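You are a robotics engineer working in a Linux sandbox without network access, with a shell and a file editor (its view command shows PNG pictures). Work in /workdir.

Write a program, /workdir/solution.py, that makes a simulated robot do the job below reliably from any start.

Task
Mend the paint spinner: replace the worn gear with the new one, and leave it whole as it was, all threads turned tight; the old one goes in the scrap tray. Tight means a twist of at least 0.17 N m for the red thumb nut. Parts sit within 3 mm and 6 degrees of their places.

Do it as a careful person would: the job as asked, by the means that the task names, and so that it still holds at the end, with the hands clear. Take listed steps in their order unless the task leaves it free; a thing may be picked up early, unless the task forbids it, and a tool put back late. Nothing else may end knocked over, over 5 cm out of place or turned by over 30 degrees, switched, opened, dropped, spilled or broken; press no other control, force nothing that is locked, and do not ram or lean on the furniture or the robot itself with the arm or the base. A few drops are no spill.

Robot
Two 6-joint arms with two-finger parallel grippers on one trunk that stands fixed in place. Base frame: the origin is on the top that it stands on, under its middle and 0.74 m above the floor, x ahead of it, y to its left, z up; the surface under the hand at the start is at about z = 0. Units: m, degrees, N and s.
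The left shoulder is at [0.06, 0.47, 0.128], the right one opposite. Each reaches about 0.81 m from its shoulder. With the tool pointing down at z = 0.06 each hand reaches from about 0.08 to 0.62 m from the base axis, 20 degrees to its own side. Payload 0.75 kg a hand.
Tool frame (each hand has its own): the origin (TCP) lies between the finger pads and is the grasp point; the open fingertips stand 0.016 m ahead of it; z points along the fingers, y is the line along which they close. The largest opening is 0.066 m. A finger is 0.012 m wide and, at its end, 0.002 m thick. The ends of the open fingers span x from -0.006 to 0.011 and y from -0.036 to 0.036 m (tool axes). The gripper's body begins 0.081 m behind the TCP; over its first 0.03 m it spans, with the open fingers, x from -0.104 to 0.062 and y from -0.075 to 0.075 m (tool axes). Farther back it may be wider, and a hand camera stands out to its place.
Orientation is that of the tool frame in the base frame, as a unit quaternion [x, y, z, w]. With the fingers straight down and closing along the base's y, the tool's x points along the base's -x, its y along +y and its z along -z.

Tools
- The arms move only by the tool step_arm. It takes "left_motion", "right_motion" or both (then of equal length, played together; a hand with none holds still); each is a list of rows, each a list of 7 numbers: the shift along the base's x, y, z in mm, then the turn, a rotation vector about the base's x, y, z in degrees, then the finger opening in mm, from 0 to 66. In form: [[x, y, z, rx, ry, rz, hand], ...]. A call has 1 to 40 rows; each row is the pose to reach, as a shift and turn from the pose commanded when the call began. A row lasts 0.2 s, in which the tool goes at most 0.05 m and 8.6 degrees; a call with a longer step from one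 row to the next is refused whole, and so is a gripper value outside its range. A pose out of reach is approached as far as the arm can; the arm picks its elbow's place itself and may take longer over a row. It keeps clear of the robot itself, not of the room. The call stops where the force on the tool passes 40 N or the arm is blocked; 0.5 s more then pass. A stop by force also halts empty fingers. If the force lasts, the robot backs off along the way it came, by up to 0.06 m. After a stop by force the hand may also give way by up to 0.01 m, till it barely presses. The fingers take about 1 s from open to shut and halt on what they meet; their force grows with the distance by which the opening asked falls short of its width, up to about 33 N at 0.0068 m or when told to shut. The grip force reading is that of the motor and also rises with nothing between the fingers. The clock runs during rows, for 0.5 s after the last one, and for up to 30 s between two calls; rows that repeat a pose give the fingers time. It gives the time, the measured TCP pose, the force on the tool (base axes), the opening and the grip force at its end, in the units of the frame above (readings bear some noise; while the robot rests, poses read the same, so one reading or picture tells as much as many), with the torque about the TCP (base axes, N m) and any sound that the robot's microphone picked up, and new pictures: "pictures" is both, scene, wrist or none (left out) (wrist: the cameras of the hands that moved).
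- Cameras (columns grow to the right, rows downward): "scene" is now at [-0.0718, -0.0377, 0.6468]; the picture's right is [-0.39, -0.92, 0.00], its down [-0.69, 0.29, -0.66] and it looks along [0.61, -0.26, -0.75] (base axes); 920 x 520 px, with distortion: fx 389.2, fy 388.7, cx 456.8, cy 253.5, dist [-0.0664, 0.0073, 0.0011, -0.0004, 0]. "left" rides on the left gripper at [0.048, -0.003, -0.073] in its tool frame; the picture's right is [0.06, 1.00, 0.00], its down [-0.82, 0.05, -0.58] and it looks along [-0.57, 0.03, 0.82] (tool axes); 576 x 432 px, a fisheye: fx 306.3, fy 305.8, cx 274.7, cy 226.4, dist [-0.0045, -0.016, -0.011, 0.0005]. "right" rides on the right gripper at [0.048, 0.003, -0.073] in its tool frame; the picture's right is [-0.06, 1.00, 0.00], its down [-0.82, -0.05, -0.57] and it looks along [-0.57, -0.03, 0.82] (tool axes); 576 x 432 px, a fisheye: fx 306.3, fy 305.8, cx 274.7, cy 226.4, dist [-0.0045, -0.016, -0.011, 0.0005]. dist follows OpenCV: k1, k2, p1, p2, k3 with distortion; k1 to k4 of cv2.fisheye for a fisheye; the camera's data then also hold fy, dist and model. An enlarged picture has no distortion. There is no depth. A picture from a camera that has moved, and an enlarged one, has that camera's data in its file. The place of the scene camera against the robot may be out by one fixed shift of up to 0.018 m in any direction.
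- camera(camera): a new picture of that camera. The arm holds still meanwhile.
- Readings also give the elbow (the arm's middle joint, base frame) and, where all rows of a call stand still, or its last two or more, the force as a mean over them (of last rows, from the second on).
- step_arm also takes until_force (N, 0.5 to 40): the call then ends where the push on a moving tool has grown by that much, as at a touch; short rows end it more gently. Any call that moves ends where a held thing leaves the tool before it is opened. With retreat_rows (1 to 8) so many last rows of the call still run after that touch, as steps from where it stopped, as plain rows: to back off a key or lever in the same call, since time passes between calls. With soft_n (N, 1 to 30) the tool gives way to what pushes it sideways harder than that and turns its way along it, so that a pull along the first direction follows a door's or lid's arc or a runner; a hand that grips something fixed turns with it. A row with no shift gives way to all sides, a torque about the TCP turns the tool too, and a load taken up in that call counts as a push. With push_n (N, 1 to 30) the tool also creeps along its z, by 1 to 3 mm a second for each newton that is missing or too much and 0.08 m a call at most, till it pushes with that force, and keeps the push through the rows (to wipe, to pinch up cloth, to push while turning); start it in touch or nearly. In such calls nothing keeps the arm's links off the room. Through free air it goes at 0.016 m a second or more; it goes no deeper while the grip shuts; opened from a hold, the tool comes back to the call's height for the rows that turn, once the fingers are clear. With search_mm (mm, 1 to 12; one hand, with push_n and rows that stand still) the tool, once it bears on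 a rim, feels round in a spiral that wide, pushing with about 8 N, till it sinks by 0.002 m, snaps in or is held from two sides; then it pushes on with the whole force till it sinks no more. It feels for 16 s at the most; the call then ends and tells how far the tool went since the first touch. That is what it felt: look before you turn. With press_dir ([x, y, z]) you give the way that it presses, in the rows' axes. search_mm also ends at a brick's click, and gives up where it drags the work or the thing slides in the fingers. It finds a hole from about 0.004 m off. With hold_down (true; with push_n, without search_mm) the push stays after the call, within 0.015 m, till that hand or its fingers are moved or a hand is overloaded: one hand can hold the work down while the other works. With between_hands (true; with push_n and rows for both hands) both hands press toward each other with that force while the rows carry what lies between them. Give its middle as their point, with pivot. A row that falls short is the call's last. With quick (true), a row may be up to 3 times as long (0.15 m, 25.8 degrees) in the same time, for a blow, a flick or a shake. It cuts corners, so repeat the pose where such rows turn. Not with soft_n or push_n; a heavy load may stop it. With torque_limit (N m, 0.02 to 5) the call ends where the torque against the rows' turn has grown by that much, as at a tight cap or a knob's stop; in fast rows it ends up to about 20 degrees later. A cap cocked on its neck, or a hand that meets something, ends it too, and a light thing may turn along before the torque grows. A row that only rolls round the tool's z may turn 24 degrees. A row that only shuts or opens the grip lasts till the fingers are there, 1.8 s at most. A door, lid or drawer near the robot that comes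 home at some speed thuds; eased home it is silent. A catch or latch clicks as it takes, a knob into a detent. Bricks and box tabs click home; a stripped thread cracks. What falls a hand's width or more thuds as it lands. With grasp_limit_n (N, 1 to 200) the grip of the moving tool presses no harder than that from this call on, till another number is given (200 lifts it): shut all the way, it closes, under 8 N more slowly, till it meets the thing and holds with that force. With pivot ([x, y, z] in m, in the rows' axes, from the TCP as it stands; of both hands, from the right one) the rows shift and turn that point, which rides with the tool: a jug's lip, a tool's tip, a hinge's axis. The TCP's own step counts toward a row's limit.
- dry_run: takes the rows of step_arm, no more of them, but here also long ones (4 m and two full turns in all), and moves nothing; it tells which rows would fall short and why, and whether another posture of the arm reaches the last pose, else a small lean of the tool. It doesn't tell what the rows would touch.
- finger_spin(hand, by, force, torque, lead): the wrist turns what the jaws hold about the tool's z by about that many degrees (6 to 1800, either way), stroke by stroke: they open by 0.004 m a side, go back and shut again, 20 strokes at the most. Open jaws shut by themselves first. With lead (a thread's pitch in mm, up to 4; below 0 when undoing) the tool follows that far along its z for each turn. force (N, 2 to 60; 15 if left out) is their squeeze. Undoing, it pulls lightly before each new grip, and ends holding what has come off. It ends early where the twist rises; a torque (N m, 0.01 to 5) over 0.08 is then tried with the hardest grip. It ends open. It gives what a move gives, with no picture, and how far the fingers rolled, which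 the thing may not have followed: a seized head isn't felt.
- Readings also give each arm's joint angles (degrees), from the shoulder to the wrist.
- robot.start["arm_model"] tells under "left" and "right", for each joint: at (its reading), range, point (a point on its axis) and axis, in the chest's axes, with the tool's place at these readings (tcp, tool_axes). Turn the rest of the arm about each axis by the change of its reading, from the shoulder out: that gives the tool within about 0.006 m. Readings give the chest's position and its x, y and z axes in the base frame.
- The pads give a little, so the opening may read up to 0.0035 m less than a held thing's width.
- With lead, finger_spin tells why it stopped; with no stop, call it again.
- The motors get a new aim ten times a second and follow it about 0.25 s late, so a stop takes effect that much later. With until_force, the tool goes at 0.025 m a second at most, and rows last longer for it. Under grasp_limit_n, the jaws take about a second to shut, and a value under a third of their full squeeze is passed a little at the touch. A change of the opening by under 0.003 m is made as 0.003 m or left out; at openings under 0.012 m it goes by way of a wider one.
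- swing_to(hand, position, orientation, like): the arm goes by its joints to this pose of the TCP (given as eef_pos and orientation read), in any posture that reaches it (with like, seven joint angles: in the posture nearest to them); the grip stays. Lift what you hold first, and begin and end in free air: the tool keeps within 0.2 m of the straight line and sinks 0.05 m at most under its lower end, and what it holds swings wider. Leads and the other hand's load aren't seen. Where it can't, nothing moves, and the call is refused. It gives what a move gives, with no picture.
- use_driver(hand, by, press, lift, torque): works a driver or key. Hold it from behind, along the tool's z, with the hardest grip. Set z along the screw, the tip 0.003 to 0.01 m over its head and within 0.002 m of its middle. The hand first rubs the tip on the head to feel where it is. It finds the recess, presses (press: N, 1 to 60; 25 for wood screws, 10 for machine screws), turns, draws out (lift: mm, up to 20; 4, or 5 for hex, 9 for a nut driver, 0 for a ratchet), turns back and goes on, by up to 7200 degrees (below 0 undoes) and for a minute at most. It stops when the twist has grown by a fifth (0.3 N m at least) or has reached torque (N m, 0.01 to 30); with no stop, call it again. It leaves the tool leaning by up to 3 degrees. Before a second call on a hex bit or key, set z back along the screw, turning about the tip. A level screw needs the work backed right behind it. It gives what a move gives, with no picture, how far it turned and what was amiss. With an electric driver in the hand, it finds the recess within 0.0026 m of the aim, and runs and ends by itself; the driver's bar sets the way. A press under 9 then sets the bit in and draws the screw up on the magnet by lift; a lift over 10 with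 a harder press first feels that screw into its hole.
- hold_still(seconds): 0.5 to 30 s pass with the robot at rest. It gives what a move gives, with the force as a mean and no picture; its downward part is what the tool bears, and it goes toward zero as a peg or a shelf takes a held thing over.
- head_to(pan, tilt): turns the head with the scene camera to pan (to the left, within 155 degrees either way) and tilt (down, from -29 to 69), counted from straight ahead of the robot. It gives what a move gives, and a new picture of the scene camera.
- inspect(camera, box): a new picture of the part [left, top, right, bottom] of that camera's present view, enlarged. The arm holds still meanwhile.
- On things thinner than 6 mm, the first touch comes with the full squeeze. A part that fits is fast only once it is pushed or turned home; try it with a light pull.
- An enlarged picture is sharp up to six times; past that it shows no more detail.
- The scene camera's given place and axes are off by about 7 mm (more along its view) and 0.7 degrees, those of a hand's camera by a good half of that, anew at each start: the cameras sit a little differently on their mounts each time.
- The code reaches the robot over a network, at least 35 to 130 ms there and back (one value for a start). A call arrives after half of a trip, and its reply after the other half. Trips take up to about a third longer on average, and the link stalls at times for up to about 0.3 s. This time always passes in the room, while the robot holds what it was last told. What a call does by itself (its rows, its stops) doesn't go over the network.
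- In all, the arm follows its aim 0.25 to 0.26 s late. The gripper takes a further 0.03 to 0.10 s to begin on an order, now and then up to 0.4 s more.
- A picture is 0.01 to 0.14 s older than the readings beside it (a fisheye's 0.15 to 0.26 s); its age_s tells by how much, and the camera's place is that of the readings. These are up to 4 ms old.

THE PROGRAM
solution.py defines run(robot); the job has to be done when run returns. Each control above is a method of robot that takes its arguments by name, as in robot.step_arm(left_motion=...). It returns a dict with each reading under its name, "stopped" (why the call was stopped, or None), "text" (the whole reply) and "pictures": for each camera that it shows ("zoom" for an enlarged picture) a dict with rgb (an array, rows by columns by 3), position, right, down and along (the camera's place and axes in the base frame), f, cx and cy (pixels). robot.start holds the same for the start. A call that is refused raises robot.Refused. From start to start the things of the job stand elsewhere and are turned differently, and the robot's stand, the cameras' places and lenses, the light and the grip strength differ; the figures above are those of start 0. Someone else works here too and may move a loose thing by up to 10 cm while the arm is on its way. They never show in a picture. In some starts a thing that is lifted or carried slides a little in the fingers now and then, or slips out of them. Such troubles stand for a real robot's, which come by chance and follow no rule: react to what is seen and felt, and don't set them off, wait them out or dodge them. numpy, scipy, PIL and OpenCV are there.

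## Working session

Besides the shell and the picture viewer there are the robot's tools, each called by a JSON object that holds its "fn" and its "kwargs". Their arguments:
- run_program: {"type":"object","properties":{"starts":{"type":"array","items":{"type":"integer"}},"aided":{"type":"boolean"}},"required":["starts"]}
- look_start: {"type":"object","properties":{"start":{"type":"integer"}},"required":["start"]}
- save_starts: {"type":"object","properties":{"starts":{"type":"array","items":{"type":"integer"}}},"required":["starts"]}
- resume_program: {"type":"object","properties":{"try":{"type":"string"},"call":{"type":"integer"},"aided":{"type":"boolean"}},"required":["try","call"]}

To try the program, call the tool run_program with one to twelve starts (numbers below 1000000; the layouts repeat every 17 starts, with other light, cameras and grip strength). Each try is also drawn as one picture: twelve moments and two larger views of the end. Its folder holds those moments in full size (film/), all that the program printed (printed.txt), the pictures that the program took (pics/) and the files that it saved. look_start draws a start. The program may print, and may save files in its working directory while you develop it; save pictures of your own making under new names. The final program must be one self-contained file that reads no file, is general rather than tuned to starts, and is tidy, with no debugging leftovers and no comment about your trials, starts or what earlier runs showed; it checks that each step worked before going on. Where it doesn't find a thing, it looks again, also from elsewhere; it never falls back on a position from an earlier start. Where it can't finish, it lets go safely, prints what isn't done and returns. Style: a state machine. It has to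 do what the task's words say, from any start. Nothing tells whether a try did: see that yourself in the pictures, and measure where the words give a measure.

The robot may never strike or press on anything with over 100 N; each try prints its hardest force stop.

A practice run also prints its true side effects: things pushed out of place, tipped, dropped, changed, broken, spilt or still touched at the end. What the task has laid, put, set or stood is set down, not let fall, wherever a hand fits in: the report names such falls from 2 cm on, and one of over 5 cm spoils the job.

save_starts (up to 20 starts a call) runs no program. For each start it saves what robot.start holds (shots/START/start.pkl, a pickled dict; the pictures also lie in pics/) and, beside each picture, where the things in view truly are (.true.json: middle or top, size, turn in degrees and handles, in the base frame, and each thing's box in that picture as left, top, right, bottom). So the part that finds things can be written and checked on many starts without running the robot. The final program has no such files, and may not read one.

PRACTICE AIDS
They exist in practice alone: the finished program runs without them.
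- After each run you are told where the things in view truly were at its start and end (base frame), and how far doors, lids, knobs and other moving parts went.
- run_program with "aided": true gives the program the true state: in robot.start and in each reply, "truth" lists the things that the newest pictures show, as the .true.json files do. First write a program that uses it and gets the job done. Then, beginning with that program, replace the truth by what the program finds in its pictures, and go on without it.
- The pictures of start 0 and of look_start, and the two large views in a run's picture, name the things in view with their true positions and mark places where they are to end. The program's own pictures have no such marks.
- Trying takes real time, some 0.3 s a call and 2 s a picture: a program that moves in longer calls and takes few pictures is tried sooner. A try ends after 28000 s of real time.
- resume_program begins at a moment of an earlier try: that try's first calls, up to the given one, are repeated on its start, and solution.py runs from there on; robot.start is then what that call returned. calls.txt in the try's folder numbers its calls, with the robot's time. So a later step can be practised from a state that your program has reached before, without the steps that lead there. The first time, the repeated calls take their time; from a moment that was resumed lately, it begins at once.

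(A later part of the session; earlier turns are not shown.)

```bash
cd /workdir && cat src/z_dev.py; cat rl.py; ls runs | tail -30
```

```text
# ======================= dev only =======================
import pickle, os, time, io, json
np.set_printoptions(precision=2, suppress=True, linewidth=200)
CFG = json.load(open('/workdir/dev.json'))
THINGS = {t.name: t for t in (BASE, NUT, PLATTER, BRIDGE, BLACK, WORN, NEW, TRAY)}
T0 = time.time()
class Spy:
    def __init__(s, robot, start=None, n=0):
        s.r = robot; s.start = start or robot.start; s.n = n; s.Refused = robot.Refused; s.last = s.start; s.truth = {}
    def __getattr__(s, name):
        def f(**kw):
            s.n += 1
            r = getattr(s.r, name)(**kw)
            if 'clock' in r and 'right_width' in r: s.last = r
            for t in r.get('truth') or []: s.truth[t['name']] = t
            odd = [l for l in r['text'].split('\n') if l.split(':')[0] not in r and l.strip()] if name in ('step_arm', 'swing_to') else []
            snd = {k: v for k, v in r.items() if 'sound' in k or 'hear' in k}
            if r.get('stopped') or odd or snd: log('!!', name, r.get('stopped'), odd[:3], snd)
            return r
        return f
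SPY = None
def log(*a): print(f'[{SPY.n} {SPY.last["clock"]:.0f}s]', *a, flush=True)
def desc(T): return 'None' if T is None else '%s tilt %s yaw %.1f' % (T[:3, 3].round(1), (T[:2, 2] * 57.3).round(1), heading(T[:3, 0]))
def draw(v, T, M):
    im = v.rgb[..., ::-1].copy(); im[v.hidden > 0] = im[v.hidden > 0] // 2 + np.uint8([60, 0, 60])
    _, u, n, ok = v.trace(T, M); ok &= v.shows(u)[0]
    for p in u[ok]: cv2.circle(im, tuple(int(x) for x in p * 16), 16, (0, 255, 0), -1, cv2.LINE_AA, 4)
    return im
_locate = locate
def locate(view, thing, guesses, spread, least=.52):
    t = time.process_time(); T = _locate(view, thing, guesses, spread, 0); guess = guesses[0]
    m = 0 if T is None else view.match(T, thing.fine if spread > 8 else join(thing.fine, *thing.rims))
    log('  see', thing.name, 'm %.2f' % m, desc(T), 'd', None if T is None else (T - guess)[:3, 3].round(1), '%.1fs' % (time.process_time() - t))
    tag = f'v{SPY.n:04d}_{thing.name.split()[0]}'
    cv2.imwrite(tag + '.png', view.rgb[..., ::-1])
    pickle.dump(({k: v for k, v in view.__dict__.items() if k not in ('log', 'rgb', 'hidden')}, np.packbits(view.hidden), thing.name, guess, spread, guesses, T), open(tag + '.pkl', 'wb'))
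    return T if m >= least else None
def traced(cls, name, after):
    f = getattr(cls, name)
    def g(self, *a, **k):
        try: return f(self, *a, **k)
        finally: after(self, *a, **k)
    setattr(cls, name, g)
def armlog(tag):
    def g(arm, *a, **k):
        r = SPY.last
        log('   ', tag, arm.pose[:3, 3].round(1), 'e', gap(arm.pose, arm.goal), 'w %.1f' % arm.width, 'F', r['right_ft_force'], *(['q7 %.1f tw %.2f' % (arm.joints[5], arm.twist)] if tag in ('roll', 'grip') else []))
    return g
for _n in ('settle', 'press', 'roll', 'grip', 'move'): traced(Arm, _n, armlog(_n))
traced(Job, 'check_hold', lambda j: log('  hold', desc(j.hold @ pose(rx=180))))
traced(Job, 'calibrate', lambda j: log('  mount', gap(j.arm.true_mount @ inv(j.arm.mount), np.eye(4)), 'offset', j.arm.offset[3:], 'scene', j.scene_shift, 'board', desc(j.board)))
class Pk(pickle.Pickler):
    def persistent_id(s, o):
        if isinstance(o, Thing): return ('T', o.name)
        if isinstance(o, State): return ('S', o.name)
        if isinstance(o, Spy): return ('R', '')
class Un(pickle.Unpickler):
    def persistent_load(s, p): return THINGS[p[1]] if p[0] == 'T' else State[p[1]] if p[0] == 'S' else SPY
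def save(job, state):
    arm = dict(job.arm.__dict__); arm['lens'] = dict(job.arm.lens.__dict__, log=None, rgb=None, hidden=None)
    Pk(open(f'ck{SPY.n:04d}.pkl', 'wb')).dump((dict(job.__dict__, arm=None), arm, state, SPY.n))
for _s in State:
    def _wrap(s):
        f = getattr(Job, s.name.lower(), None)
        def g(job):
            log('STATE', s.name, job.plan[0][0].name if job.plan else '', 'real %.0f' % (time.time() - T0)); save(job, s)
            if [s.name, len(job.plan)] == CFG.get('stop'): return State.DONE
            return f(job)
        if f: setattr(Job, s.name.lower(), g)
    _wrap(_s)
def run(robot):
    global SPY
    for k, v in CFG.get('const', {}).items(): setattr(Job, k, v)
    SPY = Spy(robot)
    if CFG.get('resume'):
        d, a, state, SPY.n = Un(open(CFG['resume'], 'rb')).load()
        job = Job.__new__(Job); job.__dict__.update(d); job.arm = Arm.__new__(Arm); job.arm.__dict__.update(a)
        job.arm.lens = View.__new__(View); job.arm.lens.__dict__.update(a['lens']); job.__dict__.update(CFG.get('set', {}))
        job.mounted = set(job.mounted); job.__dict__.setdefault('level', job.__dict__.get('clear', 135) - 127)
        if job.origin is None: job.origin = job.place[job.marker][:2, 3].copy()
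        job.arm.read(SPY.hold_still(seconds=.5))
        if CFG.get('script'): return exec(open(CFG['script']).read(), globals(), dict(job=job, arm=job.arm))
        first = Job.survey; Job.survey = lambda j: state
        return job.run()
    Job(SPY).run()
"""replay stored locate calls: rl.py glob [-d]"""
from vt import *
import sys,glob,os
THINGS={t.name:t for t in (BASE,NUT,PLATTER,BRIDGE,BLACK,WORN,NEW,TRAY)}
IDX={}
def stored(f):
    d,hid,name,guess,spread,swivel,T=pickle.load(open(f,'rb')); v=View.__new__(View); v.__dict__.update(d)
    n=int(os.path.basename(f)[1:5]); run=os.path.dirname(f)
    if os.path.exists(f[:-4]+'.png'): g=f[:-4]+'.json'
    else: g=oldpic(run,n,v)
    v.rgb=cv2.imread(g[:-5]+'.png')[...,::-1].copy()
    v.log=np.log(v.rgb.astype(np.float32)+25); v.hidden=np.unpackbits(hid)[:v.rgb.shape[0]*v.rgb.shape[1]].reshape(v.rgb.shape[:2])
    return v,THINGS[name],guess,spread,swivel,T
if __name__=='__main__':
    ims=[]; stat={}
    for f in sorted(sum([glob.glob(a) for a in sys.argv[1:] if a[0]!='-'],[])):
        v,th,g,sp,sw,T=stored(f); t0=time.time(); U=locate(v,th,sw if isinstance(sw,(list,tuple)) else [g],sp,0); m=0 if U is None else v.match(U,th.fine if sp>8 else join(th.fine,*th.rims)); dt=time.time()-t0
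        d=9 if T is None or U is None else norm((U-T)[:3,3]); stat.setdefault(th.name,[]).append((m,dt))
        if '-q' not in sys.argv or m<.62 or d>.4: print(f[5:],'old %.2f'%(0 if T is None else v.match(T,th.fine)),'new %.2f'%m,U is not None and desc(U),U is not None and (U-g)[:3,3],'moved %.1f %.1fs'%(d,dt))
        if '-d' in sys.argv: ims.append(draw(v,g if U is None else U,th.fine,1))
    for k,x in stat.items(): x=np.array(x); print(k,len(x),np.percentile(x[:,0],[0,10,50,100]),'t',np.percentile(x[:,1],[50,100]))
    if ims: tile(ims,min(4,len(ims)),k=min(1,2.8/min(4,len(ims))))
013_start0
013_start6
014_start0
015_start0
016_start0
017_start0
017_start3
017_start7
017_start9
018_start0
018_start7
019_start0
019_start1
019_start2
019_start5
019_start7
019_start8
020_start5
021_start18
021_start19
021_start20
021_start21
021_start23
021_start24
021_start25
021_start26
021_start27
021_start28
021_start29
021_start30
```

```bash
cd /workdir && for s in 18 19 20 21 23 24 25 26 27 28 29 30; do echo "== $s"; grep -v '^\[' runs/021_start$s/printed.txt | head -20; done; grep -l "STATE PUT_BACK" runs/021*/printed.txt | while read f; do echo $f $(grep -c "STATE DRAW_NEAR" $f) $(grep -c "STATE PUT_BACK" $f); done
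```

```text
== 18
The nut has taken a twist of 0.28 N m.
The spinner is mended.
== 19
PICK: the platter is not where it should be
The nut has taken a twist of 0.30 N m.
The spinner is mended.
== 20
The nut has taken a twist of 0.30 N m.
PUT_BACK: the spinner does not slide
PUT_BACK: the spinner does not slide
The spinner is mended.
== 21
FIT: the red nut missed its pin
The nut has taken a twist of 0.25 N m.
The spinner is mended.
== 23
PICK: the bridge is not where it should be
FIT: the hand does not come to rest on its mark
The nut has taken a twist of 0.34 N m.
The spinner is mended.
== 24
The nut has taken a twist of 0.28 N m.
PUT_BACK: the arm fell short
PUT_BACK: the arm fell short
PUT_BACK: the platter is nowhere to be seen
PUT_BACK: the platter is nowhere to be seen
PUT_BACK: the platter is nowhere to be seen
PUT_BACK: the platter is nowhere to be seen
PUT_BACK: the platter is nowhere to be seen
PUT_BACK: the platter is nowhere to be seen
PUT_BACK: the platter is nowhere to be seen
Not done: put the spinner back.
== 25
PICK: the new gear is not where it should be
FIT: the spinner is not where it should be
PICK: the spinner is nowhere to be seen
PICK: the spinner is nowhere to be seen
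The nut has taken a twist of 0.27 N m.
The spinner is mended.
== 26
PICK: the new gear is not where it should be
FIT: the new gear missed its pin
The nut has taken a twist of 0.31 N m.
The spinner is mended.
== 27
The nut has taken a twist of 0.33 N m.
The spinner is mended.
== 28
FIT: the black gear does not sit right
The nut has taken a twist of 0.26 N m.
The spinner is mended.
== 29
PICK: the new gear is not where it should be
The nut has taken a twist of 0.27 N m.
The spinner is mended.
== 30
FIT: the hand does not come to rest on its mark
The nut has taken a twist of 0.27 N m.
The spinner is mended.
runs/021_start18/printed.txt 2 2
runs/021_start19/printed.txt 1 1
runs/021_start20/printed.txt 2 4
runs/021_start21/printed.txt 2 2
runs/021_start23/printed.txt 1 1
runs/021_start24/printed.txt 2 9
runs/021_start25/printed.txt 1 1
runs/021_start26/printed.txt 2 2
runs/021_start27/printed.txt 1 1
runs/021_start28/printed.txt 2 2
runs/021_start29/printed.txt 1 1
runs/021_start30/printed.txt 2 2
```

```bash
cd /workdir && awk '/STATE PUT_BACK/{p=1} p' runs/021_start24/printed.txt | cut -c1-220 | head -90; ls runs/021_start24 | head -5; ls runs/021_start24 | grep -v '^v0\|^ck'
```

```text
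[533 710s] STATE PUT_BACK  real 3471
[534 715s]     move [272.   -4.6 139.4] e [-0.29 -0.01  6.19  0.48 -0.05 -0.19] w 44.5 F [-1.0, -1.6, -1.2]
[535 715s]   see platter m 1.00 [271.7  -5.9  55.6] tilt [ 0.  -0.2] yaw -112.6 d [ 0.4  0.9 -0.2] 0.1s
[536 717s]     move [264.2 -18.3 137.4] e [-0.04  0.85  6.21  0.63 -0.16  0.06] w 53.6 F [1.1, 4.8, 0.6]
[537 720s]     settle [271.4  -6.2 104.6] e [-0.39 -0.57  4.73  0.12  0.1   0.05] w 53.6 F [-0.8, -3.5, -1.6]
[538 720s]   see platter m 0.96 [271.9  -7.   56.3] tilt [-0.2 -0.1] yaw -112.7 d [ 0.2 -1.1  0.6] 0.2s
[539 722s]     press [271.2  -5.9  85.8] e [-0.05  0.75  1.8   0.32  0.12 -0.05] w 53.6 F [-1.9, -4.8, 1.8]
[540 722s]     press [271.7  -5.   84.4] e [ 0.48  1.85  3.21  0.66 -0.11 -0.07] w 53.6 F [0.7, 0.6, 3.0]
[541 723s]     press [271.4  -5.7  81.9] e [ 0.25  1.27  2.11  0.58 -0.05  0.01] w 53.6 F [-0.9, -1.3, 0.0]
[543 725s]     grip [272.3  -5.6  81.9] e [ 0.9   0.1  -0.03 -0.03 -0.17  0.04] w 31.3 F [2.4, 3.9, -0.2] q7 6.6 tw 0.01
[544 729s]     press [330.   52.9  81.2] e [-24.87   5.94  -0.66  -0.7    1.22   2.19] w 31.5 F [-18.6, -21.6, 2.2]
[545 730s]     press [345.7  57.4  81.1] e [-35.46  16.02  -0.84  -0.16   1.36   2.92] w 31.5 F [-17.4, -15.3, 0.2]
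[546 731s]     press [347.   56.5  81.8] e [0. 0. 0. 0. 0. 0.] w 31.5 F [-1.0, 19.0, -0.9]
PUT_BACK: the arm fell short
[546 731s] STATE RECOVER  real 3568
[548 733s]     grip [398.   30.4 101.1] e [ 50.97 -26.05  19.21   1.15  -2.59  -4.24] w 53.4 F [-0.1, -1.1, -3.7] q7 -4.9 tw 0.09
[549 734s]     move [398.7  33.5 162.8] e [ 51.7  -23.03  29.66   2.53  -3.27  -4.27] w 53.4 F [7.2, 10.0, 3.3]
[550 735s] STATE PUT_BACK  real 3588
[551 737s]     move [272.7  -4.7 133.3] e [ 0.03  0.28  0.17  0.12 -0.29 -0.17] w 53.4 F [-1.6, -3.0, -2.0]
[552 737s]   see platter m 0.18 [269.  -10.4  57.9] tilt [ 1.2 -0.2] yaw -111.6 d [-2.8 -3.4  1.6] 2.2s
[553 744s]     move [ 291.3 -460.6  229. ] e [ 1.33 -0.72 -1.03 -0.06 -0.05 -0.52] w 53.4 F [0.0, -1.1, -1.8]
[555 750s]     move [396.1   7.7 130.1] e [-2.55 -0.16 -0.25 -0.12 -0.19  0.29] w 53.4 F [-3.3, -4.9, -2.6]
[556 750s]   see platter m 0.99 [399.   21.6  56.4] tilt [-0.1 -0.2] yaw -115.6 d [-10.3  -1.4   0.1] 0.5s
[557 752s]     move [372.8 -10.6 123.8] e [-0.57  0.9   4.71  0.52 -0.31  0.05] w 53.4 F [0.5, 3.5, 1.2]
[558 756s]     settle [395.   17.2 100.5] e [-0.74 -0.18  1.62  0.06 -0.13 -0.08] w 53.4 F [-0.4, -0.5, -1.1]
[559 756s]   see platter m 0.87 [398.9  20.8  57.1] tilt [-0.2 -0.3] yaw -115.9 d [-0.1 -0.7  0.7] 0.1s
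[560 757s]     press [394.7  17.6  83.2] e [-0.43  1.04  0.12  0.21 -0.18  0.19] w 53.4 F [0.5, -0.8, 2.7]
[561 758s]     press [395.2  18.   81.4] e [ 0.05  1.48 -0.55  0.31 -0.36  0.25] w 53.4 F [-0.4, -0.3, 2.5]
[563 760s]     grip [397.   17.3  81.9] e [ 1.77 -0.64  0.43  0.23 -0.13 -0.1 ] w 30.9 F [1.8, 0.9, -0.4] q7 11.2 tw -0.01
[564 763s]     press [462.4  80.2  81.1] e [-16.4    8.81  -0.32  -0.18   0.83   1.36] w 30.8 F [-18.1, -18.2, 5.0]
[565 764s]     press [469.4  81.4  80. ] e [-28.04  19.26  -1.47   0.24   0.99   2.5 ] w 30.8 F [-18.3, -14.3, 3.0]
[566 765s]     press [470.2  81.1  80.3] e [0. 0. 0. 0. 0. 0.] w 30.8 F [-1.5, 12.0, 0.8]
PUT_BACK: the arm fell short
[566 765s] STATE RECOVER  real 3723
[568 767s]     grip [484.3  72.   83.3] e [14.06 -9.11  2.98  0.05 -0.31 -0.73] w 53.6 F [-6.9, -0.1, -6.4] q7 -7.9 tw -0.09
[569 769s]     move [517.6  49.9 158.4] e [ 47.37 -31.12  25.23   1.62  -2.57  -3.64] w 52.9 F [7.5, 6.8, 1.6]
[570 770s] STATE PUT_BACK  real 3763
[571 772s]     move [391.    9.3 132.3] e [ 0.84  1.26  1.16  0.46 -0.26  0.16] w 52.9 F [3.1, 3.6, 1.0]
[572 772s]   see platter m 0.20 [399.5  18.   58.5] tilt [ 2.1 -0.5] yaw -108.9 d [ 0.5 -2.8  1.3] 2.1s
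[573 779s]     move [ 291.5 -458.9  229.1] e [ 1.5   0.99 -0.95  0.28 -0.17 -0.07] w 52.9 F [1.3, 1.0, 0.7]
[575 784s]     move [346.6 -52.9 228.8] e [-1.22  0.36 -1.16 -0.1   0.09  0.6 ] w 52.9 F [-3.5, -5.6, -4.9]
[577 789s]     move [325.1  72.2 226.6] e [ 0.23  0.27 -3.38 -0.07  0.35  0.08] w 52.9 F [0.9, 1.3, -1.0]
[580 796s]     move [473.1 -30.9 228.2] e [ 0.11 -0.52 -1.84 -0.24  0.19  0.28] w 52.9 F [0.4, -0.6, -2.1]
[582 801s]     move [537.3 -92.4 125.9] e [ 0.05 -0.96 -1.24  0.08  0.32 -0.03] w 52.9 F [-6.8, -4.7, -2.9]
[583 801s]   see platter m 0.17 [ 549.  -106.8   64. ] tilt [-0.7 -0.6] yaw -102.2 d [ -9.9 -32.6   6.8] 2.0s
PUT_BACK: the platter is nowhere to be seen
[583 801s] STATE RECOVER  real 3834
[585 805s]     grip [537.2 -91.  126.8] e [ 0.17  1.33  1.46  0.49 -0.05 -0.2 ] w 65.8 F [3.7, 2.9, 1.2] q7 -0.1 tw -0.08
[586 806s] STATE PUT_BACK  real 3842
[587 808s]     move [387.6   9.7 129.6] e [-2.62  1.65 -1.46  0.01  0.28  0.3 ] w 65.8 F [-5.7, -6.0, -3.1]
[588 808s]   see platter m 0.18 [395.9  17.   60. ] tilt [-0.8  1.2] yaw -110.4 d [-3.  -3.9  2.8] 2.2s
[589 815s]     move [ 291.5 -458.2  229.2] e [ 1.51  1.69 -0.81  0.51 -0.06  0.05] w 65.8 F [0.9, 1.3, -0.5]
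[591 820s]     move [346.4 -53.  230. ] e [-1.42  0.26 -0.04  0.06  0.06  0.45] w 65.8 F [-4.8, -6.5, -3.9]
[593 825s]     move [324.   71.9 226.5] e [-0.91 -0.02 -3.51 -0.32  0.38  0.22] w 65.8 F [-1.4, -3.6, -2.7]
[596 832s]     move [473.4 -30.8 227.8] e [ 0.4  -0.42 -2.15 -0.19  0.24  0.04] w 65.8 F [-0.3, -1.0, -2.7]
[598 837s]     move [537.6 -92.2 124.6] e [ 0.35 -0.79 -2.47  0.01  0.18 -0.08] w 65.8 F [-2.6, -3.2, -1.9]
[599 837s]   see platter m 0.19 [559.1 -70.2  51. ] tilt [-0.4 -0.4] yaw -103.6 d [ 0.2  4.  -6.2] 2.2s
PUT_BACK: the platter is nowhere to be seen
[599 837s] STATE RECOVER  real 3912
[601 841s]     grip [538.9 -91.3 126.2] e [ 1.49  1.11  2.32  0.4  -0.48 -0.05] w 65.8 F [7.8, 6.7, 1.8] q7 -0.2 tw 0.02
[602 841s] STATE PUT_BACK  real 3921
[603 844s]     move [388.3  10.7 129.9] e [-1.92  2.65 -1.24  0.17  0.24  0.31] w 65.8 F [1.1, 2.6, -0.4]
[604 844s]   see platter m 0.22 [401.5  17.6  56.5] tilt [ 2.1 -0.9] yaw -106.2 d [ 2.6 -3.2 -0.6] 2.2s
[605 851s]     move [ 291.9 -458.9  229.5] e [ 1.92  0.98 -0.54  0.39  0.06 -0.18] w 65.8 F [1.6, 1.1, 0.0]
[607 856s]     move [347.1 -52.7 229.5] e [-0.71  0.56 -0.54  0.11 -0.04  0.44] w 65.8 F [1.1, 0.5, 0.4]
[609 860s]     move [325.   71.7 227.6] e [ 0.1  -0.21 -2.42 -0.24  0.28  0.1 ] w 65.8 F [-2.0, -5.0, -4.6]
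[612 868s]     move [474.2 -31.8 227. ] e [ 1.24 -1.42 -2.95 -0.16  0.3  -0.18] w 65.8 F [-2.5, -2.7, -2.6]
[614 873s]     move [538.1 -94.  124.8] e [ 0.11 -0.76 -2.78 -0.19  0.33  0.2 ] w 65.8 F [-2.3, -1.8, -2.3]
[615 873s]   see platter m 0.17 [563.  -77.5  55.5] tilt [-1.7 -0.5] yaw -119.4 d [ 4.1 -0.8 -1.6] 2.1s
PUT_BACK: the platter is nowhere to be seen
[615 873s] STATE RECOVER  real 3990
[617 876s]     grip [537.8 -93.  125.7] e [ 0.1   1.13  1.36  0.5  -0.08 -0.14] w 65.8 F [4.2, 4.3, 0.0] q7 -0.3 tw -0.05
[618 877s] STATE PUT_BACK  real 3997
[619 879s]     move [387.6  11.  129.7] e [-2.56  2.95 -1.39 -0.1   0.23  0.4 ] w 65.8 F [1.0, 3.1, 0.5]
[620 879s]   see platter m 0.20 [401.   21.4  55. ] tilt [ 0.4 -0.8] yaw -109.4 d [ 2.1  0.5 -2.1] 2.1s
[621 886s]     move [ 291.2 -458.7  230.3] e [ 1.17  1.2   0.33  0.17 -0.16  0.06] w 65.8 F [0.5, 0.8, 0.4]
[623 892s]     move [346.8 -53.3 227.7] e [-1.01 -0.03 -2.26 -0.15  0.2   0.44] w 65.8 F [-4.4, -6.8, -5.3]
[625 896s]     move [323.5  72.8 225.3] e [-1.4   0.86 -4.67 -0.26  0.59  0.28] w 65.8 F [-0.6, 0.3, -2.0]
[628 904s]     move [474.8 -30.6 226.5] e [ 1.84 -0.24 -3.45 -0.1   0.14 -0.09] w 65.8 F [5.0, 5.8, 1.2]
PUT_BACK: the platter is nowhere to be seen
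[629 904s] STATE RECOVER  real 4053
[631 905s]     grip [475.1 -30.3 227.1] e [ 0.13  0.09  0.66  0.31 -0.16 -0.04] w 65.8 F [-1.9, -1.8, -3.2] q7 -98.7 tw -0.00
[632 906s] STATE PUT_BACK  real 4058
[633 910s]     move [390.3   8.2 129.2] e [ 0.13  0.09 -1.88 -0.06  0.25  0.03] w 65.8 F [-0.3, 1.1, -0.5]
[634 910s]   see platter m 0.19 [406.7  13.4  60.4] tilt [-1.1 -1.3] yaw -130.1 d [ 7.7 -7.4  3.2] 2.1s
[635 917s]     move [ 291.4 -459.4  229.6] e [ 1.43  0.48 -0.45  0.28 -0.17 -0.18] w 65.8 F [-0.3, 0.4, -0.7]
[637 923s]     move [345.3 -52.  230.2] e [-2.44  1.24  0.18  0.15  0.1   0.61] w 65.8 F [-5.7, -7.8, -4.6]
[639 927s]     move [324.5  72.8 227.4] e [-0.42  0.86 -2.64 -0.14  0.14  0.04] w 65.8 F [2.4, 3.0, -0.4]
[642 935s]     move [474.5 -31.1 226.1] e [ 1.55 -0.76 -3.94 -0.11  0.11 -0.  ] w 65.8 F [1.4, 2.3, -0.6]
[644 939s]     move [538.  -93.3 124.5] e [ 0.04 -0.11 -3.04  0.11  0.21  0.11] w 65.8 F [0.3, -0.7, -2.5]
calls.txt
ck0000.pkl
ck0003.pkl
ck0021.pkl
ck0038.pkl
calls.txt
film
film.png
pics
printed.txt
solution.py
```

```bash
cd /workdir && for s in 18 20 21 24 26 28 30; do echo "== $s"; awk '/STATE (DRAW_NEAR|PUT_BACK)/{p=1} /STATE (UNSCREW|LEAVE)/{p=0} p' runs/021_start$s/printed.txt | grep -E 'STATE|press.*w 3[01]|grip|see|^[A-Z]' | cut -c1-150 | head -34; done
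```

```text
== 18
[21 31s] STATE DRAW_NEAR red nut real 100
[23 32s]   see platter m 0.85 [401.9 -31.5  57.2] tilt [0.2 0.2] yaw 10.5 d [-2.5 -0.4 -0.6] 0.1s
[26 37s]   see platter m 0.93 [402.9 -30.7  57.4] tilt [0.2 0.1] yaw 10.6 d [0.9 0.9 0.2] 0.2s
[30 42s]     grip [402.9 -30.8  80.5] e [ 0.3   0.4  -0.61  0.04 -0.11  0.1 ] w 31.1 F [3.6, 6.2, 1.3] q7 -0.2 tw -0.02
[31 44s]     press [357.8 -76.3  80.5] e [ 6.11  0.82 -0.6   0.57 -1.   -0.76] w 30.7 F [13.9, 14.5, 0.8]
[33 46s]     grip [360.1 -77.7  80.9] e [ 2.31 -1.4   0.39 -0.18 -0.46  0.12] w 52.5 F [1.7, 0.8, 0.4] q7 1.9 tw 0.11
[34 47s] STATE DRAW_NEAR red nut real 206
[36 48s]   see platter m 0.74 [358.8 -74.2  57.4] tilt [-0.1  0.1] yaw 7.1 d [ 0.7  1.7 -0.1] 0.2s
[553 803s] STATE PUT_BACK  real 3654
[555 809s]   see platter m 0.81 [357.7 -73.5  57.1] tilt [ 0.  -0.1] yaw -83.6 d [ 0.4  1.8 -0.4] 0.1s
[558 813s]   see platter m 0.90 [357.8 -74.6  57.6] tilt [-0.2  0. ] yaw -83.6 d [ 0.1 -1.1  0.5] 0.1s
[563 818s]     grip [358.8 -74.   83.4] e [ 0.87 -2.09  0.04 -0.24  0.27  0.01] w 30.7 F [-0.4, 0.0, -0.2] q7 0.7 tw -0.01
[564 821s]     press [395.9 -32.1  83. ] e [-8.61 -3.72 -0.41 -1.38  1.4   0.2 ] w 30.7 F [-18.7, -20.8, 2.2]
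[565 822s]     press [403.  -25.8  83.2] e [-11.52   0.44  -0.2   -1.27   1.7    0.47] w 30.7 F [-19.3, -19.3, 1.6]
[567 824s]     grip [401.8 -25.9  83.9] e [-1.21 -0.1   0.72  0.06  0.41  0.23] w 52.5 F [-5.0, -5.7, -3.3] q7 -0.8 tw -0.03
[568 825s] STATE PUT_BACK  real 3746
[570 826s]   see platter m 0.81 [400.3 -26.7  57.4] tilt [ 0.1 -0. ] yaw -83.2 d [-1.   0.2  0.1] 0.2s
== 20
[21 33s] STATE DRAW_NEAR red nut real 115
[23 35s]   see platter m 0.82 [399.1 -31.2  59.5] tilt [0. 0.] yaw -1.9 d [-1.7 -1.2 -0.1] 0.2s
[26 40s]   see platter m 0.87 [399.3 -30.4  59.6] tilt [-0.2 -0.1] yaw -1.8 d [0.2 0.8 0.1] 0.2s
[30 44s]     grip [398.  -32.1  85.7] e [ 0.79 -1.11  0.4  -0.05  0.11 -0.1 ] w 31.4 F [4.3, 6.0, -0.9] q7 0.2 tw -0.03
[31 48s]     press [319.8 -53.6  85.6] e [17.73 -6.81  0.3   0.43 -1.29 -1.55] w 31.0 F [11.9, 8.4, 0.5]
[32 49s]     press [310.1 -53.2  86. ] e [ 25.71 -11.96   0.73  -0.05  -1.28  -2.38] w 31.0 F [15.8, 10.1, -0.2]
[33 50s]     press [301.9 -49.1  85.7] e [ 25.47 -13.21   0.44  -0.58  -0.93  -2.6 ] w 31.0 F [3.4, -13.3, 0.0]
[35 52s]     grip [301.9 -49.6  85.7] e [ 0.   -0.5   0.   -0.15  0.06 -0.05] w 52.8 F [0.0, 0.3, -1.7] q7 11.9 tw -0.06
[36 53s] STATE DRAW_NEAR red nut real 241
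[38 55s]   see platter m 0.74 [304.5 -47.3  59.4] tilt [-0. -0.] yaw -2.0 d [ 0.8  0.4 -0.3] 0.1s
[518 735s] STATE PUT_BACK  real 3581
[520 741s]   see platter m 0.75 [305.6 -47.7  59.2] tilt [ 0.2 -0.3] yaw -93.2 d [ 0.8  1.5 -0.5] 0.2s
[523 746s]   see platter m 0.94 [305.2 -48.6  59.5] tilt [ 0.  -0.1] yaw -93.2 d [-0.4 -0.9  0.3] 0.2s
[526 750s]     grip [306.9 -45.7  88.6] e [-0.09  1.79  2.49  0.21  0.1  -0.1 ] w 31.4 F [-0.2, -0.9, -0.2] q7 8.3 tw 0.01
[527 753s]     press [370.6 -12.1  87.3] e [-31.92  16.82   1.16  -0.23   1.82   2.5 ] w 31.4 F [-19.3, -14.5, 0.8]
[528 754s]     press [396.2 -14.1  87.7] e [-38.89  29.59   1.58   0.67   1.91   3.56] w 31.4 F [-19.3, -8.5, 1.2]
[529 755s]     press [418.3 -34.9  87.5] e [-23.75  21.94   1.38   1.18   1.23   2.46] w 31.7 F [6.7, 19.2, -0.5]
[530 757s]     press [418.7 -36.4  87.7] e [-7.94 13.12  1.54  1.32  0.05  1.  ] w 31.4 F [14.8, 20.8, -1.9]
[531 758s]     press [417.5 -40.7  87.8] e [ 7.21  0.05  1.72  0.8  -0.82 -0.57] w 31.4 F [16.5, 17.8, -1.6]
[533 760s]     grip [416.9 -41.2  87.8] e [-0.6  -0.5  -0.   -0.05  0.1   0.  ] w 53.5 F [-1.8, -3.0, -1.8] q7 -1.2 tw 0.04
PUT_BACK: the spinner does not slide
[534 761s] STATE RECOVER  real 3727
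[536 763s]     grip [417.1 -40.  137.7] e [-0.8   0.2  -0.11  0.05  0.15  0.01] w 66.0 F [1.7, 1.6, -0.8] q7 -1.2 tw 0.06
[537 764s] STATE PUT_BACK  real 3732
[539 765s]   see platter m 0.78 [413.4 -46.1  59.2] tilt [-0. -0.] yaw -97.3 d [-2.9 -2.7  0.6] 0.1s
[542 770s]   see platter m 0.87 [412.3 -47.4  59.7] tilt [0.3 0.3] yaw -97.3 d [-1.1 -1.3  0.5] 0.1s
[546 774s]     grip [414.3 -44.2  85. ] e [ 2.19 -1.61  0.22 -0.15 -0.19 -0.17] w 31.4 F [3.6, 3.0, 0.1] q7 -2.2 tw 0.11
[547 776s]     press [414.7 -44.   84.6] e [ 14.16 -18.75  -0.12  -1.32   0.01  -1.77] w 31.4 F [-10.1, -21.3, 1.4]
[548 777s]     press [413.4 -32.2  84.5] e [ 24.61 -24.5   -0.28  -1.38  -0.29  -2.59] w 31.4 F [-7.6, -21.7, 0.2]
[549 778s]     press [413.2 -31.9  84.7] e [ 34.96 -29.93  -0.05  -1.08  -1.03  -3.57] w 31.4 F [18.2, 5.0, 1.0]
[550 779s]     press [386.7 -11.9  85. ] e [ 19.05 -15.22   0.24  -0.85  -0.89  -1.65] w 31.4 F [7.3, 4.3, -6.1]
[551 780s]     press [373.8  -3.5  84.9] e [-9.68  7.98  0.11  0.26  0.25  0.6 ] w 31.4 F [7.4, 17.3, -1.0]
[553 782s]     grip [373.6  -3.4  85. ] e [-0.21  0.1   0.09  0.25  0.    0.01] w 53.5 F [2.0, 4.4, -0.7] q7 2.8 tw -0.08
PUT_BACK: the spinner does not slide
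== 21
[21 34s] STATE DRAW_NEAR red nut real 116
[23 36s]   see platter m 0.98 [330.7 -30.6  58.5] tilt [-0. -0.] yaw 0.6 d [ 0.3  0.4 -0. ] 0.1s
[26 40s]   see platter m 1.00 [330.4 -30.7  58.6] tilt [ 0.  -0.1] yaw 0.6 d [-0.2 -0.1  0.1] 0.2s
[30 45s]     grip [332.4 -28.   85. ] e [ 0.6  -0.8  -0.3  -0.15 -0.21 -0.  ] w 31.5 F [-1.2, -0.6, -0.2] q7 -0.0 tw 0.02
[31 46s]     press [321.5 -46.9  85.4] e [-0.55  5.25  0.03  0.68 -0.54  0.43] w 31.5 F [10.0, 18.9, -1.2]
[33 48s]     grip [321.4 -47.   85.3] e [-0.1  -0.1  -0.11  0.15 -0.05  0.  ] w 53.4 F [3.3, 5.8, 0.1] q7 -0.6 tw -0.00
[34 49s] STATE DRAW_NEAR red nut real 190
[36 51s]   see platter m 0.97 [319.7 -48.9  58.6] tilt [ 0.1 -0.1] yaw 1.1 d [-0.   0.3 -0.3] 0.2s
[555 792s] STATE PUT_BACK  real 3863
[557 797s]   see platter m 0.99 [323.7 -58.7  58.5] tilt [0.1 0. ] yaw -91.3 d [ 0.7  1.2 -0.1] 0.1s
[560 801s]   see platter m 1.00 [322.9 -59.9  58.3] tilt [0.1 0.2] yaw -91.3 d [-0.8 -1.2 -0.2] 0.1s
[564 806s]     grip [325.4 -56.2  85.4] e [ 0.3  -0.8   0.21 -0.16  0.05 -0.16] w 31.5 F [-1.6, -1.5, -0.9] q7 -1.1 tw 0.00
[565 807s]     press [334.5 -37.9  84.9] e [  1.82 -11.34  -0.34  -1.82   0.98  -0.79] w 31.5 F [-11.9, -24.7, 2.5]
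[566 808s]     press [338.2 -26.8  84.8] e [  6.59 -11.55  -0.45  -1.82   0.71  -0.95] w 31.5 F [-11.5, -24.5, 0.5]
[568 810s]     grip [338.2 -27.1  85.7] e [-0.   -0.3   0.92 -0.21  0.15 -0.1 ] w 53.4 F [-5.2, -6.6, -3.4] q7 0.5 tw -0.05
[569 811s] STATE PUT_BACK  real 3939
[571 813s]   see platter m 1.00 [334.9 -31.8  58.4] tilt [0.2 0.2] yaw -91.7 d [-0.4 -0.6  0.7] 0.1s
== 24
[21 32s] STATE DRAW_NEAR red nut real 103
[23 35s]   see platter m 1.00 [354.7  43.2  56.6] tilt [-0. -0.] yaw -10.6 d [-0.7 -2.5 -0. ] 0.1s
[26 40s]   see platter m 0.97 [355.2  43.7  56.1] tilt [-0.1 -0.2] yaw -10.6 d [ 0.5  0.5 -0.5] 0.2s
[31 45s]     grip [354.6  42.1  80.1] e [ 1.42  0.1  -0.    0.12 -0.2  -0.02] w 30.9 F [0.6, 1.4, 0.2] q7 -0.2 tw 0.00
[32 48s]     press [282.   -7.1  80.1] e [14.36 -3.61  0.04  0.38 -0.85 -1.62] w 30.6 F [12.1, 15.7, -1.2]
[33 49s]     press [280.3  -8.6  80.2] e [25.87 -8.79  0.07  0.37 -0.87 -2.56] w 30.6 F [13.1, 10.7, -0.5]
[34 50s]     press [278.5  -9.1  80.6] e [ 35.64 -14.43   0.48  -0.2   -1.09  -3.37] w 30.6 F [8.3, -8.2, -0.3]
[35 51s]     press [267.3  -4.1  80.5] e [ 34.32 -15.41   0.36  -0.58  -0.89  -3.55] w 30.6 F [4.6, -18.0, -0.6]
[37 53s]     grip [268.1  -4.2  80.3] e [ 0.73 -0.07 -0.16  0.05  0.14  0.02] w 52.5 F [2.7, 5.4, -0.4] q7 12.3 tw 0.05
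[38 55s] STATE DRAW_NEAR red nut real 250
[40 56s]   see platter m 1.00 [269.8  -1.9  55.7] tilt [-0.2 -0.2] yaw -17.9 d [ 1.5  1.1 -0.8] 0.1s
[533 710s] STATE PUT_BACK  real 3471
[535 715s]   see platter m 1.00 [271.7  -5.9  55.6] tilt [ 0.  -0.2] yaw -112.6 d [ 0.4  0.9 -0.2] 0.1s
[538 720s]   see platter m 0.96 [271.9  -7.   56.3] tilt [-0.2 -0.1] yaw -112.7 d [ 0.2 -1.1  0.6] 0.2s
[543 725s]     grip [272.3  -5.6  81.9] e [ 0.9   0.1  -0.03 -0.03 -0.17  0.04] w 31.3 F [2.4, 3.9, -0.2] q7 6.6 tw 0.01
[544 729s]     press [330.   52.9  81.2] e [-24.87   5.94  -0.66  -0.7    1.22   2.19] w 31.5 F [-18.6, -21.6, 2.2]
[545 730s]     press [345.7  57.4  81.1] e [-35.46  16.02  -0.84  -0.16   1.36   2.92] w 31.5 F [-17.4, -15.3, 0.2]
[546 731s]     press [347.   56.5  81.8] e [0. 0. 0. 0. 0. 0.] w 31.5 F [-1.0, 19.0, -0.9]
PUT_BACK: the arm fell short
[546 731s] STATE RECOVER  real 3568
[548 733s]     grip [398.   30.4 101.1] e [ 50.97 -26.05  19.21   1.15  -2.59  -4.24] w 53.4 F [-0.1, -1.1, -3.7] q7 -4.9 tw 0.09
[550 735s] STATE PUT_BACK  real 3588
[552 737s]   see platter m 0.18 [269.  -10.4  57.9] tilt [ 1.2 -0.2] yaw -111.6 d [-2.8 -3.4  1.6] 2.2s
[556 750s]   see platter m 0.99 [399.   21.6  56.4] tilt [-0.1 -0.2] yaw -115.6 d [-10.3  -1.4   0.1] 0.5s
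[559 756s]   see platter m 0.87 [398.9  20.8  57.1] tilt [-0.2 -0.3] yaw -115.9 d [-0.1 -0.7  0.7] 0.1s
[563 760s]     grip [397.   17.3  81.9] e [ 1.77 -0.64  0.43  0.23 -0.13 -0.1 ] w 30.9 F [1.8, 0.9, -0.4] q7 11.2 tw -0.01
[564 763s]     press [462.4  80.2  81.1] e [-16.4    8.81  -0.32  -0.18   0.83   1.36] w 30.8 F [-18.1, -18.2, 5.0]
[565 764s]     press [469.4  81.4  80. ] e [-28.04  19.26  -1.47   0.24   0.99   2.5 ] w 30.8 F [-18.3, -14.3, 3.0]
[566 765s]     press [470.2  81.1  80.3] e [0. 0. 0. 0. 0. 0.] w 30.8 F [-1.5, 12.0, 0.8]
PUT_BACK: the arm fell short
[566 765s] STATE RECOVER  real 3723
[568 767s]     grip [484.3  72.   83.3] e [14.06 -9.11  2.98  0.05 -0.31 -0.73] w 53.6 F [-6.9, -0.1, -6.4] q7 -7.9 tw -0.09
[570 770s] STATE PUT_BACK  real 3763
[572 772s]   see platter m 0.20 [399.5  18.   58.5] tilt [ 2.1 -0.5] yaw -108.9 d [ 0.5 -2.8  1.3] 2.1s
== 26
[21 32s] STATE DRAW_NEAR red nut real 110
[23 34s]   see platter m 1.00 [382.9  31.2  59.2] tilt [0. 0.] yaw -16.2 d [-0.1  0.2  0. ] 0.2s
[26 38s]   see platter m 0.95 [383.   30.9  59. ] tilt [0. 0.] yaw -16.2 d [ 0.  -0.3 -0.2] 0.2s
[29 42s]     grip [381.3  29.3  85.2] e [ 0.2  -0.9  -0.7  -0.25 -0.02 -0.02] w 30.7 F [2.0, 3.6, 0.2] q7 -0.0 tw -0.01
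[30 46s]     press [295.3 -29.5  85.2] e [14.19 -4.97 -0.71  0.06 -0.51 -1.79] w 30.6 F [11.7, 12.3, 0.1]
[31 47s]     press [289.7 -30.4  85.7] e [22.92 -9.85 -0.25 -0.22 -0.9  -2.53] w 30.6 F [13.2, 10.0, -0.4]
[32 48s]     press [289.  -31.2  85.8] e [ 31.05 -15.67  -0.14  -0.48  -0.86  -3.48] w 30.6 F [6.4, -11.4, -0.6]
[33 49s]     press [289.2 -30.7  85.5] e [ 39.42 -21.11  -0.43  -1.14  -0.96  -3.97] w 30.7 F [4.9, -19.0, 2.4]
[34 50s]     press [272.1 -18.2  85.2] e [ 30.72 -14.4   -0.71  -1.04  -0.85  -3.02] w 30.7 F [2.4, -10.9, 0.9]
[36 53s]     grip [267.3 -15.7  85.3] e [-4.8   2.53  0.09  0.09  0.13  0.7 ] w 52.7 F [0.6, 0.1, 0.3] q7 14.9 tw 0.03
[37 54s] STATE DRAW_NEAR red nut real 268
[39 56s]   see platter m 1.00 [269.  -11.8  59.5] tilt [-0.  -0.5] yaw -19.7 d [-5.2  5.2  0.5] 0.1s
[594 876s] STATE PUT_BACK  real 3970
[596 882s]   see platter m 1.00 [271.9 -21.2  59.4] tilt [-0.  0.] yaw -86.6 d [-0.5 -0.9 -0. ] 0.1s
[599 887s]   see platter m 0.96 [272.  -20.6  59.4] tilt [ 0. -0.] yaw -86.5 d [ 0.1  0.6 -0. ] 0.2s
[602 891s]     grip [269.8 -23.4  86.7] e [ 1.61 -1.32  0.19 -0.14  0.07 -0.26] w 31.3 F [0.0, -2.4, -0.1] q7 10.7 tw 0.18
[603 895s]     press [352.3  41.   85.8] e [-26.95  11.53  -0.69  -0.23   1.57   2.25] w 31.4 F [-17.3, -16.8, 0.3]
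[604 896s]     press [379.   34.7  85.6] e [-29.63  18.16  -0.87   0.16   1.54   2.82] w 31.4 F [-15.7, -9.9, -0.5]
[606 898s]     grip [379.   34.5  86. ] e [ 0.02 -0.21  0.38 -0.28  0.24 -0.06] w 53.4 F [0.1, -0.6, -2.0] q7 -3.2 tw 0.10
[607 900s] STATE PUT_BACK  real 4080
[609 901s]   see platter m 0.99 [380.   36.1  59.1] tilt [ 0. -0.] yaw -84.4 d [-0.3 -1.7  0.7] 0.1s
== 28
[21 31s] STATE DRAW_NEAR red nut real 103
[23 34s]   see platter m 1.00 [355.9  21.7  56.8] tilt [-0.1 -0.1] yaw 6.1 d [ 0.5  0.5 -0. ] 0.1s
[26 39s]   see platter m 0.99 [355.8  21.   56.9] tilt [-0. -0.] yaw 6.1 d [-0.1 -0.7  0.1] 0.2s
[30 44s]     grip [355.9  21.8  81.7] e [-0.2 -0.  -0.  -0.   0.  -0. ] w 31.4 F [0.2, 0.2, 0.0] q7 -0.2 tw 0.00
[31 46s]     press [293.5 -13.8  81.8] e [17.29 -6.31  0.1   0.2  -0.78 -1.91] w 31.4 F [12.1, 13.4, -1.5]
[32 48s]     press [286.2 -12.6  82.4] e [ 27.83 -11.34   0.65  -0.28  -1.25  -2.87] w 31.4 F [14.2, 8.8, -0.8]
[33 49s]     press [284.3 -12.5  82.8] e [ 36.64 -16.46   1.11  -0.58  -1.6   -3.26] w 31.4 F [5.7, -13.3, 0.5]
[34 50s]     press [270.8  -4.5  82.7] e [ 32.06 -13.73   1.    -0.78  -1.1   -2.83] w 31.4 F [4.7, -13.5, -0.1]
[36 51s]     grip [271.7  -4.4  82.2] e [ 0.93  0.13 -0.56  0.07  0.17 -0.25] w 53.3 F [2.0, 6.8, -0.4] q7 11.7 tw -0.15
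[37 53s] STATE DRAW_NEAR red nut real 232
[39 55s]   see platter m 1.00 [271.4  -5.3  57. ] tilt [0. 0.] yaw 3.7 d [ 0.3  0.4 -0.9] 0.1s
[558 746s] STATE PUT_BACK  real 3612
[560 752s]   see platter m 1.00 [270.8  -6.5  56.8] tilt [0. 0.] yaw -116.2 d [ 1.   0.9 -0.3] 0.1s
[563 757s]   see platter m 0.99 [270.5  -6.7  56.7] tilt [0. 0.] yaw -116.3 d [-0.3 -0.2 -0.1] 0.2s
[567 762s]     grip [270.7  -6.3  83.6] e [-0.13 -0.98 -0.14 -0.31  0.09  0.01] w 31.4 F [-1.3, -1.7, -0.1] q7 7.5 tw 0.04
[568 764s]     press [328.   34.2  82.6] e [-27.81  11.59  -1.08  -0.29   1.57   2.8 ] w 31.6 F [-16.2, -16.0, -0.8]
[569 766s]     press [349.7  28.9  82.8] e [-34.43  18.83  -0.95   0.26   1.78   3.15] w 31.6 F [-13.5, -7.7, 0.4]
[570 767s]     press [359.   23.9  82.8] e [-31.87  21.35  -0.93   0.93   1.58   2.59] w 31.6 F [3.6, 20.9, 0.2]
[572 769s]     grip [358.9  23.7  82.9] e [-0.09 -0.21  0.1   0.05 -0.1  -0.02] w 53.8 F [4.5, 6.4, -0.8] q7 -4.0 tw -0.01
[573 770s] STATE PUT_BACK  real 3715
[575 772s]   see platter m 1.00 [357.7  21.9  56.7] tilt [0.  0.1] yaw -117.0 d [-0.4 -2.2  0.8] 0.2s
== 30
[21 31s] STATE DRAW_NEAR red nut real 101
[23 33s]   see platter m 1.00 [383.4 -48.2  58.6] tilt [-0.1  0. ] yaw -12.5 d [0.3 0.2 0.8] 0.1s
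[26 38s]   see platter m 1.00 [383.4 -48.6  58.7] tilt [-0.  0.] yaw -12.5 d [ 0.1 -0.4  0.1] 0.2s
[29 41s]     grip [384.4 -46.7  85.5] e [-0.   -0.51  0.59 -0.1   0.21 -0.01] w 31.3 F [-0.1, -0.8, 1.3] q7 0.1 tw -0.04
[30 43s]     press [359.8 -74.8  85.5] e [ 5.53  0.88  0.62  0.95 -0.8  -0.13] w 31.3 F [15.5, 16.5, -2.4]
[32 45s]     grip [359.1 -75.5  85.6] e [-0.79 -0.7   0.11 -0.31  0.1   0.1 ] w 53.3 F [-0.9, -0.4, -1.9] q7 0.6 tw 0.02
[33 46s] STATE DRAW_NEAR red nut real 172
[35 47s]   see platter m 1.00 [358.7 -76.5  58.7] tilt [0.1 0.2] yaw -13.5 d [-0.6 -0.3  0. ] 0.2s
[587 858s] STATE PUT_BACK  real 3747
[589 863s]   see platter m 1.00 [359.3 -75.4  58.4] tilt [ 0.  -0.1] yaw -103.2 d [-0.2 -1.  -0.2] 0.1s
[592 868s]   see platter m 1.00 [359.  -75.9  58.4] tilt [0.1 0.1] yaw -103.2 d [-0.3 -0.5 -0.1] 0.1s
[595 871s]     grip [359.6 -75.1  84.6] e [-0.69 -2.01 -0.39 -0.51  0.26 -0.01] w 31.3 F [0.8, 0.5, -0.7] q7 0.2 tw -0.00
[596 873s]     press [377.7 -51.7  83.9] e [-6.72 -6.08 -1.12 -1.71  1.32  0.15] w 31.3 F [-17.3, -22.3, 4.3]
[598 875s]     grip [377.7 -51.7  83.9] e [ 0.    0.    0.01 -0.15  0.05  0.05] w 53.3 F [3.8, 5.2, 1.7] q7 -0.0 tw -0.02
[599 876s] STATE PUT_BACK  real 3811
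[601 877s]   see platter m 1.00 [376.6 -53.6  58.8] tilt [0.  0.1] yaw -103.3 d [-0.  -0.5  1.1] 0.1s
```

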